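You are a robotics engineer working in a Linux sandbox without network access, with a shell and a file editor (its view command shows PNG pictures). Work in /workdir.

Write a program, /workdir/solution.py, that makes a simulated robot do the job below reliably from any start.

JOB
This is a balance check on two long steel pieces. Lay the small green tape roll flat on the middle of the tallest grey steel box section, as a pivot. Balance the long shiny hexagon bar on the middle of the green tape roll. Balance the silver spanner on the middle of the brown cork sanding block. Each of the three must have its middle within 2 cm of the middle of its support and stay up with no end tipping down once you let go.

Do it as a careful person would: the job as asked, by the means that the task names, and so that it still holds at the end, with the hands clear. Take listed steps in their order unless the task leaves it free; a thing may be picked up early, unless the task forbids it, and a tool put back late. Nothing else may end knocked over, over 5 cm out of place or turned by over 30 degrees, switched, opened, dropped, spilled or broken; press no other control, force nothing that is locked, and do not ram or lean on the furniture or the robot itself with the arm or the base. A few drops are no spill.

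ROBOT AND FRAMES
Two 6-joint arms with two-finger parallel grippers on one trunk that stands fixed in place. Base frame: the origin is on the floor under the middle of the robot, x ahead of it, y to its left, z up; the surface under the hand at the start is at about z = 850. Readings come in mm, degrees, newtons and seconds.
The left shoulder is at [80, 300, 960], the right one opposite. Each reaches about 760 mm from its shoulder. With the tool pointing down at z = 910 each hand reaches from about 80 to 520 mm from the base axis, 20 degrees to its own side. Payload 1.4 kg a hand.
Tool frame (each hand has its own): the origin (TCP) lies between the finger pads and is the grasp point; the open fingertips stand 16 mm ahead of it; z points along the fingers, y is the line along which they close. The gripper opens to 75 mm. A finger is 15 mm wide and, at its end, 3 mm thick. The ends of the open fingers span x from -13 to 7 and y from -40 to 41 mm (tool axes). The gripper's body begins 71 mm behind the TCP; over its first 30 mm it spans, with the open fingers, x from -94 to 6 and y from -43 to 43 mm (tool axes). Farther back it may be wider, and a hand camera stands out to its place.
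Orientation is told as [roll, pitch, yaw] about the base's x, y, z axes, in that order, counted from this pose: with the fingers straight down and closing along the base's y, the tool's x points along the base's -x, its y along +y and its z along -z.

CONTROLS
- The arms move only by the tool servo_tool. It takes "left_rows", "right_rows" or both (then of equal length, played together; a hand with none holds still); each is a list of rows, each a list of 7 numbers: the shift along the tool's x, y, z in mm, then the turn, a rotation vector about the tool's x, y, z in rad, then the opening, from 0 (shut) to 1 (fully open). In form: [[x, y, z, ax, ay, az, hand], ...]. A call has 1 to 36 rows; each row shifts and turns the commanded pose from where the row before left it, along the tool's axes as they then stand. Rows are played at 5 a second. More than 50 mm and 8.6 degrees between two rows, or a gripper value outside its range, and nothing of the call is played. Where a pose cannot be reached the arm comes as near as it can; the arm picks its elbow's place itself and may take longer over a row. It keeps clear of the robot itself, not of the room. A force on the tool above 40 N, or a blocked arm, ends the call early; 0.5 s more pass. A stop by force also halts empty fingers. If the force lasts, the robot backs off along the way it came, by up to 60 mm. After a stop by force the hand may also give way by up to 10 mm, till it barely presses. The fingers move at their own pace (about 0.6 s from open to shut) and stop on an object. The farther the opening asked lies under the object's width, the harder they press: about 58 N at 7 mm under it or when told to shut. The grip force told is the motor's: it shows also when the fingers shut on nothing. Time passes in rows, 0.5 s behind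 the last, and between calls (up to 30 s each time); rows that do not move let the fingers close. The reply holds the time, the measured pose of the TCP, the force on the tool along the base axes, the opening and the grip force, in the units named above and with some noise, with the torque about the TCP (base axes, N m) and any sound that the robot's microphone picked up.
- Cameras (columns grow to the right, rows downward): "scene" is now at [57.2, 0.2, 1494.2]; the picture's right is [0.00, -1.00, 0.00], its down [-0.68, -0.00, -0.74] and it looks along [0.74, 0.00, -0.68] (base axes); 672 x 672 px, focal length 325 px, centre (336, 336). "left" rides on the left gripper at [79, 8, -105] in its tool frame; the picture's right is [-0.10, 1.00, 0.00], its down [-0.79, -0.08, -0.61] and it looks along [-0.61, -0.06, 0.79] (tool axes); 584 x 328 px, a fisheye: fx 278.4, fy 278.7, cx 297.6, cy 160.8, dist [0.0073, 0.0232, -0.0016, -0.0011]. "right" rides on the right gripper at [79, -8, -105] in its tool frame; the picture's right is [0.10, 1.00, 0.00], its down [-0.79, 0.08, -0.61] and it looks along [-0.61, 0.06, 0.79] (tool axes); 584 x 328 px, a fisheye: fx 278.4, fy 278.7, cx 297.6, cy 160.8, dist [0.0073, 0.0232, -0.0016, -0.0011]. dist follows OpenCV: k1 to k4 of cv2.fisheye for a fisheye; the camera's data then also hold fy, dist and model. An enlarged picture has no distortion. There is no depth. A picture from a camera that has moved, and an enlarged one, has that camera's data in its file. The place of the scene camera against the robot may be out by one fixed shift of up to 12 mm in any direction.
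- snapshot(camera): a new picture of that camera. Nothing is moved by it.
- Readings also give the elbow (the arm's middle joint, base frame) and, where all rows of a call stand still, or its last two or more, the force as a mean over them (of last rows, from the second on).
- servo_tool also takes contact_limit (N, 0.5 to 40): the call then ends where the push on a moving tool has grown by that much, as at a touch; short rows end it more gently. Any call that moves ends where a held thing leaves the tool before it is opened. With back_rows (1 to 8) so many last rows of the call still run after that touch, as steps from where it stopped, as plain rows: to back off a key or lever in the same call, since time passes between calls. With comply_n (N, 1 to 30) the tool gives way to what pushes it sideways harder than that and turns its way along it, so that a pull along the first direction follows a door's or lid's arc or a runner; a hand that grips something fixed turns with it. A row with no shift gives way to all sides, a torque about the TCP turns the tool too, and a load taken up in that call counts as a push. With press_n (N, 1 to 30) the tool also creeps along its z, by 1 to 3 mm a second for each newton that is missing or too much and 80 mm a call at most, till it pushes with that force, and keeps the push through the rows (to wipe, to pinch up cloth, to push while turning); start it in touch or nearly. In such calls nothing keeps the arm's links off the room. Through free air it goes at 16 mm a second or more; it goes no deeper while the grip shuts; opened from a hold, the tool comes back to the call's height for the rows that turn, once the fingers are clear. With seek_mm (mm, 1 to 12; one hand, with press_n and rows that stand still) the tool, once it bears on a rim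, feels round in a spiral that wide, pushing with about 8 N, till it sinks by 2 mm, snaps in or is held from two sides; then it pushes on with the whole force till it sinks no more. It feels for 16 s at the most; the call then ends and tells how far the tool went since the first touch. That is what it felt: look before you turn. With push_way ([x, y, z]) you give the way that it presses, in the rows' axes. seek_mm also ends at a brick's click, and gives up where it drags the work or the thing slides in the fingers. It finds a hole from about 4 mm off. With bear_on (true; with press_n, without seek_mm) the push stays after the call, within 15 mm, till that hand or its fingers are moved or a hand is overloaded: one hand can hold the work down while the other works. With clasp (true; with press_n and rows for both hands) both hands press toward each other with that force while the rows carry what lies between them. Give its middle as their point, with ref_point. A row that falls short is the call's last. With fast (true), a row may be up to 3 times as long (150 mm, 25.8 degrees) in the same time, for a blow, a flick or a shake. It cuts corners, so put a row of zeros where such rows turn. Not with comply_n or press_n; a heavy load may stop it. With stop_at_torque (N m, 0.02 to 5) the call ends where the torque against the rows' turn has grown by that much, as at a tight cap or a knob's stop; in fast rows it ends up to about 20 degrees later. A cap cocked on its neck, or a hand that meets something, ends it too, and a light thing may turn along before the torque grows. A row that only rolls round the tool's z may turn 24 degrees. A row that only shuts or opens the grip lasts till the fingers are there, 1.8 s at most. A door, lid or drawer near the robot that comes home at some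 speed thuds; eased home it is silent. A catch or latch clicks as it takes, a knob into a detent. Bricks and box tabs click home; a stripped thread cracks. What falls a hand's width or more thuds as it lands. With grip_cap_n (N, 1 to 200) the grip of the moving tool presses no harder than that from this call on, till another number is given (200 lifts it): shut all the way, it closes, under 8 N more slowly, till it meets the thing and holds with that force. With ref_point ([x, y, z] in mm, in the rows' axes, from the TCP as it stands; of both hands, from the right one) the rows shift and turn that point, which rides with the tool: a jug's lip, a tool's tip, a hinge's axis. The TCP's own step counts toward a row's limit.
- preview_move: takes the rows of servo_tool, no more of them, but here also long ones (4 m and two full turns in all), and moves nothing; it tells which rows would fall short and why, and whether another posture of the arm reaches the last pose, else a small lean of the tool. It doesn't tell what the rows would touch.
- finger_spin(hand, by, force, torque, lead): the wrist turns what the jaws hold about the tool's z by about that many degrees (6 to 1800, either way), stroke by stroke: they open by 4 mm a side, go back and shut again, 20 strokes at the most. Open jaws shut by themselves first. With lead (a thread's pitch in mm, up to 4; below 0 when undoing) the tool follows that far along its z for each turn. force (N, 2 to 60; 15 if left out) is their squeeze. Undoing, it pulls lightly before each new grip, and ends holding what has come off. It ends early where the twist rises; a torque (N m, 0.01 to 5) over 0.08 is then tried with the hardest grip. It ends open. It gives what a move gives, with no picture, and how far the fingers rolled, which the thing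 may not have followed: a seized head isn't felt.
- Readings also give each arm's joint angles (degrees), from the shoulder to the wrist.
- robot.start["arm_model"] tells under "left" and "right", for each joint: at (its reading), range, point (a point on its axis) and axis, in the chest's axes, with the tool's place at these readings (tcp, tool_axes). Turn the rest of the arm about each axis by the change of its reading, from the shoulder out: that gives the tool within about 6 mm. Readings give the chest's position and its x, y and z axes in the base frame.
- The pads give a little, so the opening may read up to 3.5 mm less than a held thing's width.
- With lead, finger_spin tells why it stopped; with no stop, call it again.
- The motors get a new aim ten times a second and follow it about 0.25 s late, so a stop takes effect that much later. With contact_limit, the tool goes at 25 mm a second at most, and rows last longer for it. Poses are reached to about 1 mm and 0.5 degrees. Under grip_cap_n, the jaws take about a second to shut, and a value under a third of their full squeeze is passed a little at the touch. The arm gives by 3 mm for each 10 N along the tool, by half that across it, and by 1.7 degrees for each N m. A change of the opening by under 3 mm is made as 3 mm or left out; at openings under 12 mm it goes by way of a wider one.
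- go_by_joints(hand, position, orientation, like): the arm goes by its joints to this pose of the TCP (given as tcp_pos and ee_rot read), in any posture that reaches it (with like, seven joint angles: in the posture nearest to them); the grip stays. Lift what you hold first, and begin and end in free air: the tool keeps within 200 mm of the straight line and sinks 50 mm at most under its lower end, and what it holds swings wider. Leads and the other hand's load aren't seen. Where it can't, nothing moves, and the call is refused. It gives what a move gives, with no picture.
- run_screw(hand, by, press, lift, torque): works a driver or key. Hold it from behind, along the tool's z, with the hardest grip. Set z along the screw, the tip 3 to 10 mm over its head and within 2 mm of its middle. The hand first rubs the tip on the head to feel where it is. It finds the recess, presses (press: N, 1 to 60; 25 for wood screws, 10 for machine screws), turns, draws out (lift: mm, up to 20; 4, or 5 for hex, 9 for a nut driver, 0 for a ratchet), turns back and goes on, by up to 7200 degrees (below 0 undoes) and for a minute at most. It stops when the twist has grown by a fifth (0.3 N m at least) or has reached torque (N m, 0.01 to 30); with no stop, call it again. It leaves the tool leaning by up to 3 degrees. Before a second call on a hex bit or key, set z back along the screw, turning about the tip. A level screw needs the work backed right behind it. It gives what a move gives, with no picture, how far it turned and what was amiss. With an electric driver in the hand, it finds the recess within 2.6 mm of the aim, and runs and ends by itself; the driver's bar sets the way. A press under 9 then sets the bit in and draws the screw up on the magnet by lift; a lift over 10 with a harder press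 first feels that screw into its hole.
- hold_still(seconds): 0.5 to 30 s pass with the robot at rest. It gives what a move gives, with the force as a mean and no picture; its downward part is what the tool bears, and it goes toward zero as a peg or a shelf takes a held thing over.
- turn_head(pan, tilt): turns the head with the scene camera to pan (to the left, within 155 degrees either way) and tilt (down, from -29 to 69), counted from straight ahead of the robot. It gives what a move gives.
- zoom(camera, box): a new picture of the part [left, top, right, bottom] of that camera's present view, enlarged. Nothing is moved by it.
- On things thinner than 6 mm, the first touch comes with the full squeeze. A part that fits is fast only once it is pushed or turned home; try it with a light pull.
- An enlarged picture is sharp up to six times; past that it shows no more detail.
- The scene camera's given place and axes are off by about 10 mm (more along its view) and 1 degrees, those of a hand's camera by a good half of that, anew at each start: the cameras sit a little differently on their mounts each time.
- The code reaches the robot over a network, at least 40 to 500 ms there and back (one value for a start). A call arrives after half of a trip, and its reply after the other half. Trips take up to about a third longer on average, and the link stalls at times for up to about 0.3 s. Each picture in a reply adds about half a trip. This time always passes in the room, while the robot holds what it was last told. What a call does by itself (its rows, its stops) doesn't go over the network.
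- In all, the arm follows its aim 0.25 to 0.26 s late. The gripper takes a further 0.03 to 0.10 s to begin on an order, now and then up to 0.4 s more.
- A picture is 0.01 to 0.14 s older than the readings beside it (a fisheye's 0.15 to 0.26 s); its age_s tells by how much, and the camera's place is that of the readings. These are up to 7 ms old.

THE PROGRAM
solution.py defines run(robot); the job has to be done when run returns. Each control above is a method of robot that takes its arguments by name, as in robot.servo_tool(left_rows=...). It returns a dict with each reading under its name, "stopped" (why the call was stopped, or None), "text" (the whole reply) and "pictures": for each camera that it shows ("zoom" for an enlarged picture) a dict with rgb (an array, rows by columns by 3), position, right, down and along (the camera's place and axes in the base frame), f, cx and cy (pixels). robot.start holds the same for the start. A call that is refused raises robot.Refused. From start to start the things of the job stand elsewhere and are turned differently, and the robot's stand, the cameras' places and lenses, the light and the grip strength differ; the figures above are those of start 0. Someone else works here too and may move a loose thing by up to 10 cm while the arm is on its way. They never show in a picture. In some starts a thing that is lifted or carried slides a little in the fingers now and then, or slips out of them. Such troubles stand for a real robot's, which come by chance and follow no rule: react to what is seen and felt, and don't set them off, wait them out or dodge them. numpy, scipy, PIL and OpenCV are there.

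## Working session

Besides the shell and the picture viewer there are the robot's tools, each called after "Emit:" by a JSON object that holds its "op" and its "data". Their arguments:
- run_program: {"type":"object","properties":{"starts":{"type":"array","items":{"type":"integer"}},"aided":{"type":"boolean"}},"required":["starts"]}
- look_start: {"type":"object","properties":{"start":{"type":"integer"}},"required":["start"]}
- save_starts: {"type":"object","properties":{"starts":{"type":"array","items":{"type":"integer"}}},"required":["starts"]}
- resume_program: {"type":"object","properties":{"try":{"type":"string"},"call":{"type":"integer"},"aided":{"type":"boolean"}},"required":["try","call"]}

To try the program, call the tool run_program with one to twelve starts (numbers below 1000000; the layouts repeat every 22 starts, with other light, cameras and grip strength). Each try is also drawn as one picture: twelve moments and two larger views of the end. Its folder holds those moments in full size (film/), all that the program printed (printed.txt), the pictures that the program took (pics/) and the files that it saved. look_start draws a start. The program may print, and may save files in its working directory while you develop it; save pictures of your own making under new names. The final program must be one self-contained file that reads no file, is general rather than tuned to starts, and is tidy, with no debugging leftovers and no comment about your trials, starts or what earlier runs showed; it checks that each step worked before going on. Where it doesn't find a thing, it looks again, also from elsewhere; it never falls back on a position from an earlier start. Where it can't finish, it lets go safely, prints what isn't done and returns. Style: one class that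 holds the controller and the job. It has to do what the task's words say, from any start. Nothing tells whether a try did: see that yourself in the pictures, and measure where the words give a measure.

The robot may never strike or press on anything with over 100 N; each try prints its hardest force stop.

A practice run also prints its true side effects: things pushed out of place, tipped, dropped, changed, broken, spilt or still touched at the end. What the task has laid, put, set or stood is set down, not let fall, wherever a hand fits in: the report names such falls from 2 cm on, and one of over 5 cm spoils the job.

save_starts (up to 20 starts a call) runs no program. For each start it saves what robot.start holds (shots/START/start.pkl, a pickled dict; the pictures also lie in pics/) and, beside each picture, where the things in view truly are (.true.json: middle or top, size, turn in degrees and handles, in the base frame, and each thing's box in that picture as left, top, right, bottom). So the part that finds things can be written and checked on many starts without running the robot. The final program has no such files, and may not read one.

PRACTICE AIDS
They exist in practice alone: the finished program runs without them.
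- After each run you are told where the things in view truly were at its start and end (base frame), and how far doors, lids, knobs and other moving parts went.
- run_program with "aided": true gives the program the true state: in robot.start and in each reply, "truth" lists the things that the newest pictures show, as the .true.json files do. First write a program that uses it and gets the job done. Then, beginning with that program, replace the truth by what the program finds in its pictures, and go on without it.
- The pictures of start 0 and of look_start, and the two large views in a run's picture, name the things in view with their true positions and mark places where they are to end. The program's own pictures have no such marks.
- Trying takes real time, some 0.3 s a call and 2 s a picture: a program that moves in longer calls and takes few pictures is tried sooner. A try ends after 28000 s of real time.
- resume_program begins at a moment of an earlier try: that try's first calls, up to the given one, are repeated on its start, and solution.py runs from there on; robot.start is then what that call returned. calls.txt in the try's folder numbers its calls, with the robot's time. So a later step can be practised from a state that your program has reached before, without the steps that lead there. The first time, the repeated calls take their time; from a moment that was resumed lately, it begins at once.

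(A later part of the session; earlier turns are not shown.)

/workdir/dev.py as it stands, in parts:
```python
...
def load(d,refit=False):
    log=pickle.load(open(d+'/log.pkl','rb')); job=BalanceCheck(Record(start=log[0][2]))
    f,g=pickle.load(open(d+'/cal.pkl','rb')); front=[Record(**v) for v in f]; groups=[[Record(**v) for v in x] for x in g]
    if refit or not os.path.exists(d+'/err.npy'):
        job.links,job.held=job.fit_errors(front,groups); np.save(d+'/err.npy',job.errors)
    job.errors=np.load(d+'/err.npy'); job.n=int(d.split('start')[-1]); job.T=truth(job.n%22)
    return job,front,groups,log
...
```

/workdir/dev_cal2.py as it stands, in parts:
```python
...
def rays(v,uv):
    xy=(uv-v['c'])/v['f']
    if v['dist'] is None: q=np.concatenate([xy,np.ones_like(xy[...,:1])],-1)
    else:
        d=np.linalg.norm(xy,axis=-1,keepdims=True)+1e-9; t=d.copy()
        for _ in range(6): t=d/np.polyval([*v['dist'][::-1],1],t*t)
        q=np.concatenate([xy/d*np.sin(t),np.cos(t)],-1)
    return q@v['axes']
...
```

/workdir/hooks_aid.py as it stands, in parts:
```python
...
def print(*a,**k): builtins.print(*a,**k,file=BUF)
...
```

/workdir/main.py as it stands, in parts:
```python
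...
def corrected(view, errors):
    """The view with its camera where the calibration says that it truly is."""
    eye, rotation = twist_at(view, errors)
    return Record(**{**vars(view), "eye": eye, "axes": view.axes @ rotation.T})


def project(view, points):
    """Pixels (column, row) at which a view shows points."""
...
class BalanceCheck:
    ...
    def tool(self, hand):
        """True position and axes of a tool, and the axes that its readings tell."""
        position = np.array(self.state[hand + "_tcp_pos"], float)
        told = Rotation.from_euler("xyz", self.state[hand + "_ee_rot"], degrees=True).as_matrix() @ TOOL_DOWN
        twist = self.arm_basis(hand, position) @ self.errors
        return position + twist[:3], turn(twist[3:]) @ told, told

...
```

```bash
cd /workdir; for n in 115 116 121; do echo == $n; cut -c1-150 runs/010_start$n/out.txt | grep -v inhand | tail -n +5; done; python - <<'E'
import pickle,numpy as np
for n,h in ((115,'left'),(121,'left')):
    log=pickle.load(open(f'runs/010_start{n}/log.pkl','rb'))
    for i,(f,k,r) in enumerate(log):
        if r.get('stopped'):
            print(n,i,r['stopped'][:110])
            for f2,k2,r2 in log[i-3:i+1]:
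                if 'time' in r2: print('    ',f2,len(k2.get(h+'_rows',[])),k2['tag'],r2[h+'_tcp_pos'],r2[h+'_ee_rot'],r2[h+'_contact_force'],r2[h+'_opening'],r2[h+'_grasp_force'])
E
```

```text
== 115
hexagon bar right tilt 33 shift 0 az 0 spot None
   lower True [ 0.  -1.4  3.5 -0.1  0.2] n 6 Fz [0.4, 1.4, 3.0, 4.2, 3.2]
   lower True [ 4.3  0.9 -0.9 -0.2  0.9] n 9 Fz [-1.7, -4.5, -1.6, 0.7, 2.4]
  result [ 2.   9.  -0.5]
spanner left tilt 21 shift 0 az 0 spot None
   lower True [0.1 0.7 1.5 0.2 0.2] n 8 Fz [2.1, 3.8, 5.2, 5.9, 6.8]
SETBACK the spanner left the fingers
  result [-125.1 -137.2  -30. ]
spanner left tilt 21 shift 0 az 2 spot None
   lower True [ 0.2 -0.9  1.3 -0.   0.3] n 8 Fz [1.4, 2.1, 3.3, 5.6, 6.7]
SETBACK the spanner left the fingers
  result [-134.1 -139.2  -30. ]
spanner left tilt 21 shift 0 az 3 spot None
   lower True [ 0.4 -0.2  1.4 -0.1 -0.1] n 8 Fz [0.8, 1.8, 2.8, 4.6, 6.3]
SETBACK the spanner left the fingers
  result [-129.  -176.3  -30. ]
spanner left tilt 21 shift 0 az 34 spot None
   lower True [ 0.1  0.2  1.3  0.1 -0.1] n 8 Fz [2.0, 1.6, 5.4, 5.4, 9.4]
   lower True [ 1.2  0.8  0.8 -0.   0.2] n 9 Fz [0.2, 1.3, 3.0, 1.0, 2.9]
  result [ 3. -1. -2.]
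== 116
hexagon bar right tilt 30 shift 0 az 0 spot None
   lower True [ 1.2  0.5  0.3 -0.   0.6] n 12 Fz [1.8, 0.7, 3.3, 5.6, 7.5]
   lower True [ 1.6 -0.1  2.2 -0.   0.8] n 10 Fz [-0.2, 0.7, 0.3, 1.1, 2.0]
  result [ 1.9 19.  -1.5]
SETBACK no way was found to move the hexagon bar
  result [ 1.9 19.  -1.5]
SETBACK no way was found to move the hexagon bar
  result [ 1.9 19.  -1.5]
SETBACK no way was found to move the hexagon bar
  result [ 1.9 19.  -1.5]
spanner left tilt 21 shift 0 az 0 spot None
   lower True [ 0.7 -0.1  3.6 -0.2  0.1] n 7 Fz [1.4, 2.8, 1.7, 4.1, 5.3]
   lower True [ 3.8 -0.6 -1.2  0.2  1.1] n 10 Fz [1.5, 0.9, 3.2, 4.2, 6.6]
  result [ 4. -3. -2.]
== 121
hexagon bar left tilt 45 shift 24 az 1 spot None
   lower True [0.2 0.4 4.6 0.1 1.6] n 11 Fz [11.5, 14.7, 15.3, 18.2, 19.2]
SETBACK the left arm was stopped: stopped in row 1 (left hand): the force on the tool passed its limit at 40 N (the readings are from after the stop);
  result [-87.7 293.2 -99.5]
hexagon bar left tilt 45 shift 24 az 0 spot None
   lower True [ 1.1  0.6  5.5 -0.   1.4] n 10 Fz [7.6, 11.9, 13.7, 15.3, 17.7]
   lower True [ 5.8 -4.9  6.4  0.1  2.9] n 10 Fz [1.2, 1.5, 2.4, 1.2, 3.0]
  result [  2.1 -10.   -0.5]
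spanner left tilt 21 shift 0 az 1 spot None
   lower True [-0.2  0.4  3.9 -0.  -0.1] n 7 Fz [2.9, 1.6, 5.5, 7.6, 10.3]
   lower True [ 0.1  1.1 -1.4  0.   0. ] n 8 Fz [0.4, 0.6, 0.5, 4.2, 6.2]
  result [ 0. -1. -2.]
115 180 stopped in row 2 (left hand): the held thing left the tool; the commanded pose is now the measured one
     servo_tool 4  [409.8, 345.3, 866.1] [0.1, -21.4, -0.5] [-2.7, -1.2, 5.0] 12.2 55.2
     servo_tool 4  [403.3, 343.9, 881.4] [-0.2, -19.0, -0.4] [0.4, 0.2, -3.5] 12.2 54.8
     servo_tool 3  [411.0, 345.2, 902.9] [0.1, -21.5, -0.5] [-0.1, -0.7, -4.2] 12.2 55.3
     servo_tool 2  [411.1, 343.8, 973.3] [0.2, -22.0, -0.7] [-0.3, 0.2, -2.8] 0.0 42.2
115 232 stopped in row 2 (left hand): the held thing left the tool; the commanded pose is now the measured one
     servo_tool 4  [402.3, 340.7, 866.2] [0.1, -21.6, 2.8] [-1.4, 0.4, 6.0] 12.2 54.8
     servo_tool 4  [394.8, 340.0, 883.7] [-0.1, -19.2, 2.9] [-1.0, 0.1, -2.4] 12.2 54.8
     servo_tool 2  [402.5, 341.2, 904.2] [-0.2, -21.6, 2.9] [3.8, -0.5, -0.8] 12.2 55.2
     servo_tool 2  [403.5, 341.4, 971.9] [0.1, -22.0, 2.8] [1.3, -0.2, -2.4] 0.0 42.3
121 135 stopped in row 1 (left hand): the force on the tool passed its limit at 40 N (the readings are from after the 
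     servo_tool 1 lower [427.5, 156.0, 876.7] [-2.5, -49.7, 2.7] [-10.2, 1.6, 15.3] 39.8 0.0
     servo_tool 1 lower [427.5, 156.0, 876.4] [-2.5, -49.9, 2.7] [-10.9, 2.6, 18.2] 39.8 0.1
     servo_tool 1 lower [427.2, 156.0, 876.3] [-2.7, -50.3, 2.8] [-11.9, 3.4, 19.2] 39.8 0.1
     servo_tool 4  [430.9, 153.0, 878.5] [-3.2, -50.8, 2.8] [0.8, -1.3, 0.0] 29.6 0.0
```

```bash
cd /workdir && python - <<'E'
from dev import *
from dev_cal2 import rays
import re
ims=[]; Z=[]
for d in sorted(glob.glob('runs/009*')+glob.glob('runs/010*')):
    job,front,groups,log=load(d); txt=open(d+'/out.txt').read(); o=d[-3:]
    for m in re.finditer(r'(hexagon bar|spanner) (\w+) tilt (\d+).*\n   lower True \[([^\]]*)\]',txt): Z.append((int(m[3]),float(m[4].split()[2])))
    snaps=[i for i,(f,k,r) in enumerate(log) if f=='snapshot' and k['camera']!='scene'][:16]
    for h,G,i in (('left',groups[2:10],snaps[0]),('right',groups[10:18],snaps[8])):
        g=np.sort([cv2.cvtColor(x[0].rgb,cv2.COLOR_RGB2GRAY) for x in G],0)[-3:].mean(0).astype(np.float32)
        job.state=log[i-1][2]; v=corrected(G[0][0],job.errors); p,R,_=job.tool(h); tips=[]
        for s in (-1,1):
            u=project(v,p+R@[6,s*37.5,16]).astype(int); w=g[u[1]-25:u[1]+35,u[0]-25:u[0]+25]
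            dark=(w<(np.percentile(w,5)+np.percentile(w,70))/2).astype(np.uint8); n,lab=cv2.connectedComponents(dark); k=np.bincount(lab[-1])[1:].argmax()+1
            r,c=np.nonzero(lab==k); t=np.array([c[r<=r.min()+1].mean()+u[0]-25,r.min()+u[1]-25.5])
            ray=R.T@rays(dict(c=v.centre,f=v.focal,dist=v.dist,axes=v.axes),t); e=R.T@(v.eye-p); tips.append(e+ray*(16-e[2])/ray[2])
        tips=np.array(tips); ih=[float(m[1].split()[1]) for m in re.finditer(r'inhand (?:%s) \[([^\]]*)\]'%('spanner' if h=='left' else 'tape roll|hexagon bar'),txt)]
        o+=' | %s x %.1f %.1f ymid %.1f w %.1f inhand y %.1f'%(h[0],*tips[:,0],tips[:,1].mean(),np.diff(tips[:,1])[0],np.mean(ih))
        ims.append(g[100:190,180:420])
    print(o)
Z=np.array(Z); s=np.sin(np.radians(Z[:,0])); print('touch z = a*sin(tilt)+b',np.polyfit(s,Z[:,1],1),Z[:,1]@s/(s@s),np.std(Z[:,1]-s*(Z[:,1]@s/(s@s))))
cv2.imwrite('view/a.png',np.vstack([np.hstack(ims[i:i+4]) for i in range(0,12,4)]))
E
```

```text
112 | l x 4.1 4.4 ymid -1.5 w 81.2 inhand y -0.6 | r x 6.5 6.2 ymid 0.3 w 79.2 inhand y 3.5
113 | l x 2.7 3.3 ymid -0.9 w 81.8 inhand y 3.0 | r x 2.6 3.4 ymid 0.4 w 82.0 inhand y 0.4
114 | l x 5.9 5.9 ymid -0.7 w 80.0 inhand y -1.3 | r x 4.9 5.1 ymid 0.2 w 80.3 inhand y 1.2
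115 | l x 5.6 5.8 ymid -0.9 w 80.1 inhand y -1.7 | r x 3.1 4.1 ymid 1.3 w 80.9 inhand y 3.8
116 | l x 6.1 6.7 ymid -0.3 w 79.6 inhand y -2.8 | r x 2.1 2.5 ymid 1.6 w 81.5 inhand y 4.3
117 | l x 3.6 3.7 ymid -0.3 w 81.1 inhand y 1.9 | r x 2.1 2.6 ymid 1.1 w 81.7 inhand y 4.6
118 | l x 3.5 3.9 ymid -1.1 w 80.8 inhand y -2.2 | r x 6.1 7.7 ymid 0.7 w 79.1 inhand y 3.6
119 | l x 3.4 3.9 ymid -0.8 w 81.4 inhand y -0.0 | r x 3.3 4.4 ymid 1.1 w 81.0 inhand y 4.8
120 | l x 4.5 3.7 ymid 0.8 w 81.3 inhand y 0.3 | r x 3.2 2.7 ymid 0.5 w 81.6 inhand y -0.4
121 | l x 7.0 6.3 ymid -2.2 w 80.0 inhand y -1.9 | r x 4.6 5.0 ymid 1.1 w 79.9 inhand y 0.2
122 | l x 6.5 6.6 ymid -0.8 w 79.8 inhand y -1.9 | r x 2.4 2.7 ymid 2.5 w 81.8 inhand y 5.1
123 | l x 3.9 4.2 ymid -1.1 w 80.7 inhand y -1.9 | r x 5.1 5.4 ymid 0.8 w 80.1 inhand y 1.9
135 | l x 4.0 4.1 ymid 0.3 w 81.2 inhand y -0.2 | r x 3.8 3.1 ymid 0.7 w 81.5 inhand y 1.3
touch z = a*sin(tilt)+b [ 8.05781998 -1.62612874] 4.841745671415257 1.578287423349272[ WARN:0@2.071] global loadsave.cpp:1063 imwrite_ Unsupported depth image for selected encoder is fallbacked to CV_8U.
```

View /workdir/view/a.png

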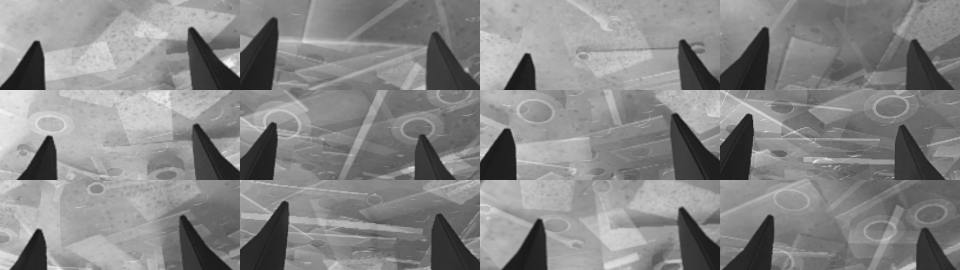

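```bash
cd /workdir && sed -n '176,182p' runs/010_start115/calls.txt | cut -c1-150; cat > solution.py <<'E'
import numpy as np
from PIL import Image
def run(robot):
    t=np.radians(21); up=np.array([-np.sin(t),0,-np.cos(t)]); ims=[]
    def look(rep):
        s=robot.snapshot(camera='left'); ims.append(s['pictures']['left']['rgb'][::-1,::-1][120:,170:420])
        print(rep['time'],rep['left_tcp_pos'],rep['left_opening'],rep['stopped'],[(x['centre'],x['tilt']) for x in s['truth'] if x['name']=='spanner'])
    look(robot.hold_still(seconds=0.5))
    for k in range(5): look(robot.servo_tool(left_rows=[[*(up*12),0,0,0,0]]*2))
    for s in (-1,1): look(robot.servo_tool(left_rows=[[*(up*35*s),0,0,0,0]]*2))
    Image.fromarray(np.vstack([np.hstack(ims[:4]),np.hstack(ims[4:])])).save('seq.png')
E
```

```text
176 254.7 s servo_tool
177 256.7 s servo_tool
178 258.3 s servo_tool
179 259.7 s servo_tool
180 261.2 s servo_tool
181 263.4 s servo_tool
182 264.6 s servo_tool
```

Emit:
{"op": "resume_program", "data": {"try": "010_start115", "call": 177, "aided": true}}

```text
start 115: the program ran to its end; ended at 270 s after 16 calls; force stops 0; side effects: spanner is still touched; picture: runs/011_start115/film.png
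truly, at the start (base frame, mm): insulating tape middle [370.0, 5.0, 859.0], turned -143.0 degrees; tall box section middle [475.0, -151.0, 890.0], turned 50.0 degrees; spanner middle [415.0, 346.0, 854.0], turned 0.0 degrees; sanding block middle [541.0, 482.0, 865.0], turned 74.0 degrees; hexagon bar middle [356.0, 147.0, 858.0], turned 0.0 degrees; square tube middle [600.0, -310.0, 870.0], turned -90.0 degrees; black tube clamp pad middle [646.0, 250.0, 951.0], slid to 0.0 (shut -10.0, open 48.0); black tube clamp head middle [644.0, 250.0, 995.0], turned to 0.0 degrees (shut -170.0, open 170.0); yellow arm clamp pad middle [649.0, -150.0, 912.0], slid to 0.0 (shut -20.0, open 48.0); locking bolt head middle [700.0, -450.0, 882.0], turned to 0.0 degrees (shut 0.0, open 360.0); black tube clamp screw middle [639.0, 250.0, 1127.0], turned to 0.0 degrees (shut -900.0, open 4320.0); yellow arm clamp screw middle [643.0, -150.0, 1097.0], turned to 0.0 degrees (shut -1800.0, open 4320.0); yellow arm clamp arm middle [724.0, -150.0, 969.0], slid to -0.0 (shut -88.0, open 64.0); angle stop middle [713.0, -450.0, 937.0], turned 0.0 degrees; scale stop middle [700.0, 550.0, 862.0], turned -90.0 degrees; wide box section middle [700.0, 50.0, 870.0], turned -90.0 degrees
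truly, at the end (base frame, mm): insulating tape middle [476.0, -147.0, 939.0], turned -173.0 degrees; tall box section middle [475.0, -151.0, 890.0], turned 50.0 degrees; spanner middle [409.0, 347.0, 952.0], turned 1.0 degrees; sanding block middle [541.0, 482.0, 865.0], turned 74.0 degrees; hexagon bar middle [478.0, -138.0, 956.0], turned 20.0 degrees; black tube clamp head middle [644.0, 250.0, 995.0], turned to 0.0 degrees (shut -170.0, open 170.0); black tube clamp pad middle [646.0, 250.0, 951.0], slid to 0.0 (shut -10.0, open 48.0); black tube clamp screw middle [639.0, 250.0, 1127.0], turned to 0.0 degrees (shut -900.0, open 4320.0); scale stop middle [700.0, 550.0, 862.0], turned -90.0 degrees; black tube clamp arm middle [773.0, 250.0, 1000.0], slid to 0.0 (shut -106.0, open 64.0); black tube clamp middle [797.0, 250.0, 924.0], turned -90.0 degrees; aluminium locating pin middle [800.0, 450.0, 860.0], turned -90.0 degrees; wide box section middle [700.0, 50.0, 870.0], turned -90.0 degrees; marker pen middle [640.0, 710.0, 859.0], turned -20.0 degrees
truly, parts that move: black tube clamp pad slides from -10 (shut) to 48 (open) mm: 0 at the start, 0 to 0 on the way, 0 at the end; black tube clamp head turns from -170 (shut) to 170 (open) degrees: 0 at the start, 0 to 0 on the way, 0 at the end; yellow arm clamp pad slides from -20 (shut) to 48 (open) mm: 0 at the start, 0 to 0 on the way, 0 at the end; locking bolt head turns from 0 (shut) to 360 (open) degrees: 0 at the start, 0 to 0 on the way, 0 at the end; black tube clamp screw turns from -900 (shut) to 4320 (open) degrees: 0 at the start, 0 to 0 on the way, 0 at the end; yellow arm clamp screw turns from -1800 (shut) to 4320 (open) degrees: 0 at the start, 0 to 0 on the way, 0 at the end; yellow arm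 clamp arm slides from -88 (shut) to 64 (open) mm: -0 at the start, -0 to -0 on the way, -0 at the end; black tube clamp arm slides from -106 (shut) to 64 (open) mm: 0 at the start, 0 to 0 on the way, 0 at the end
258.0 [409.8, 345.1, 866.1] 12.2 None [([415.0, 345.0, 854.0], 1)]
259.6 [402.8, 344.1, 870.7] 12.2 None [([408.0, 344.0, 858.0], 3)]
261.3 [405.3, 343.5, 895.2] 12.2 None [([410.0, 344.0, 882.0], 3)]
262.9 [404.3, 343.2, 918.8] 12.2 None [([409.0, 344.0, 905.0], 3)]
264.5 [405.5, 344.7, 941.3] 12.2 None [([410.0, 344.0, 928.0], 3)]
266.1 [406.0, 344.7, 965.6] 12.2 None [([411.0, 344.0, 952.0], 3)]
267.8 [407.4, 347.9, 908.8] 12.2 None [([412.0, 348.0, 895.0], 2)]
269.4 [404.9, 346.5, 965.2] 12.2 None [([409.0, 347.0, 952.0], 3)]
```

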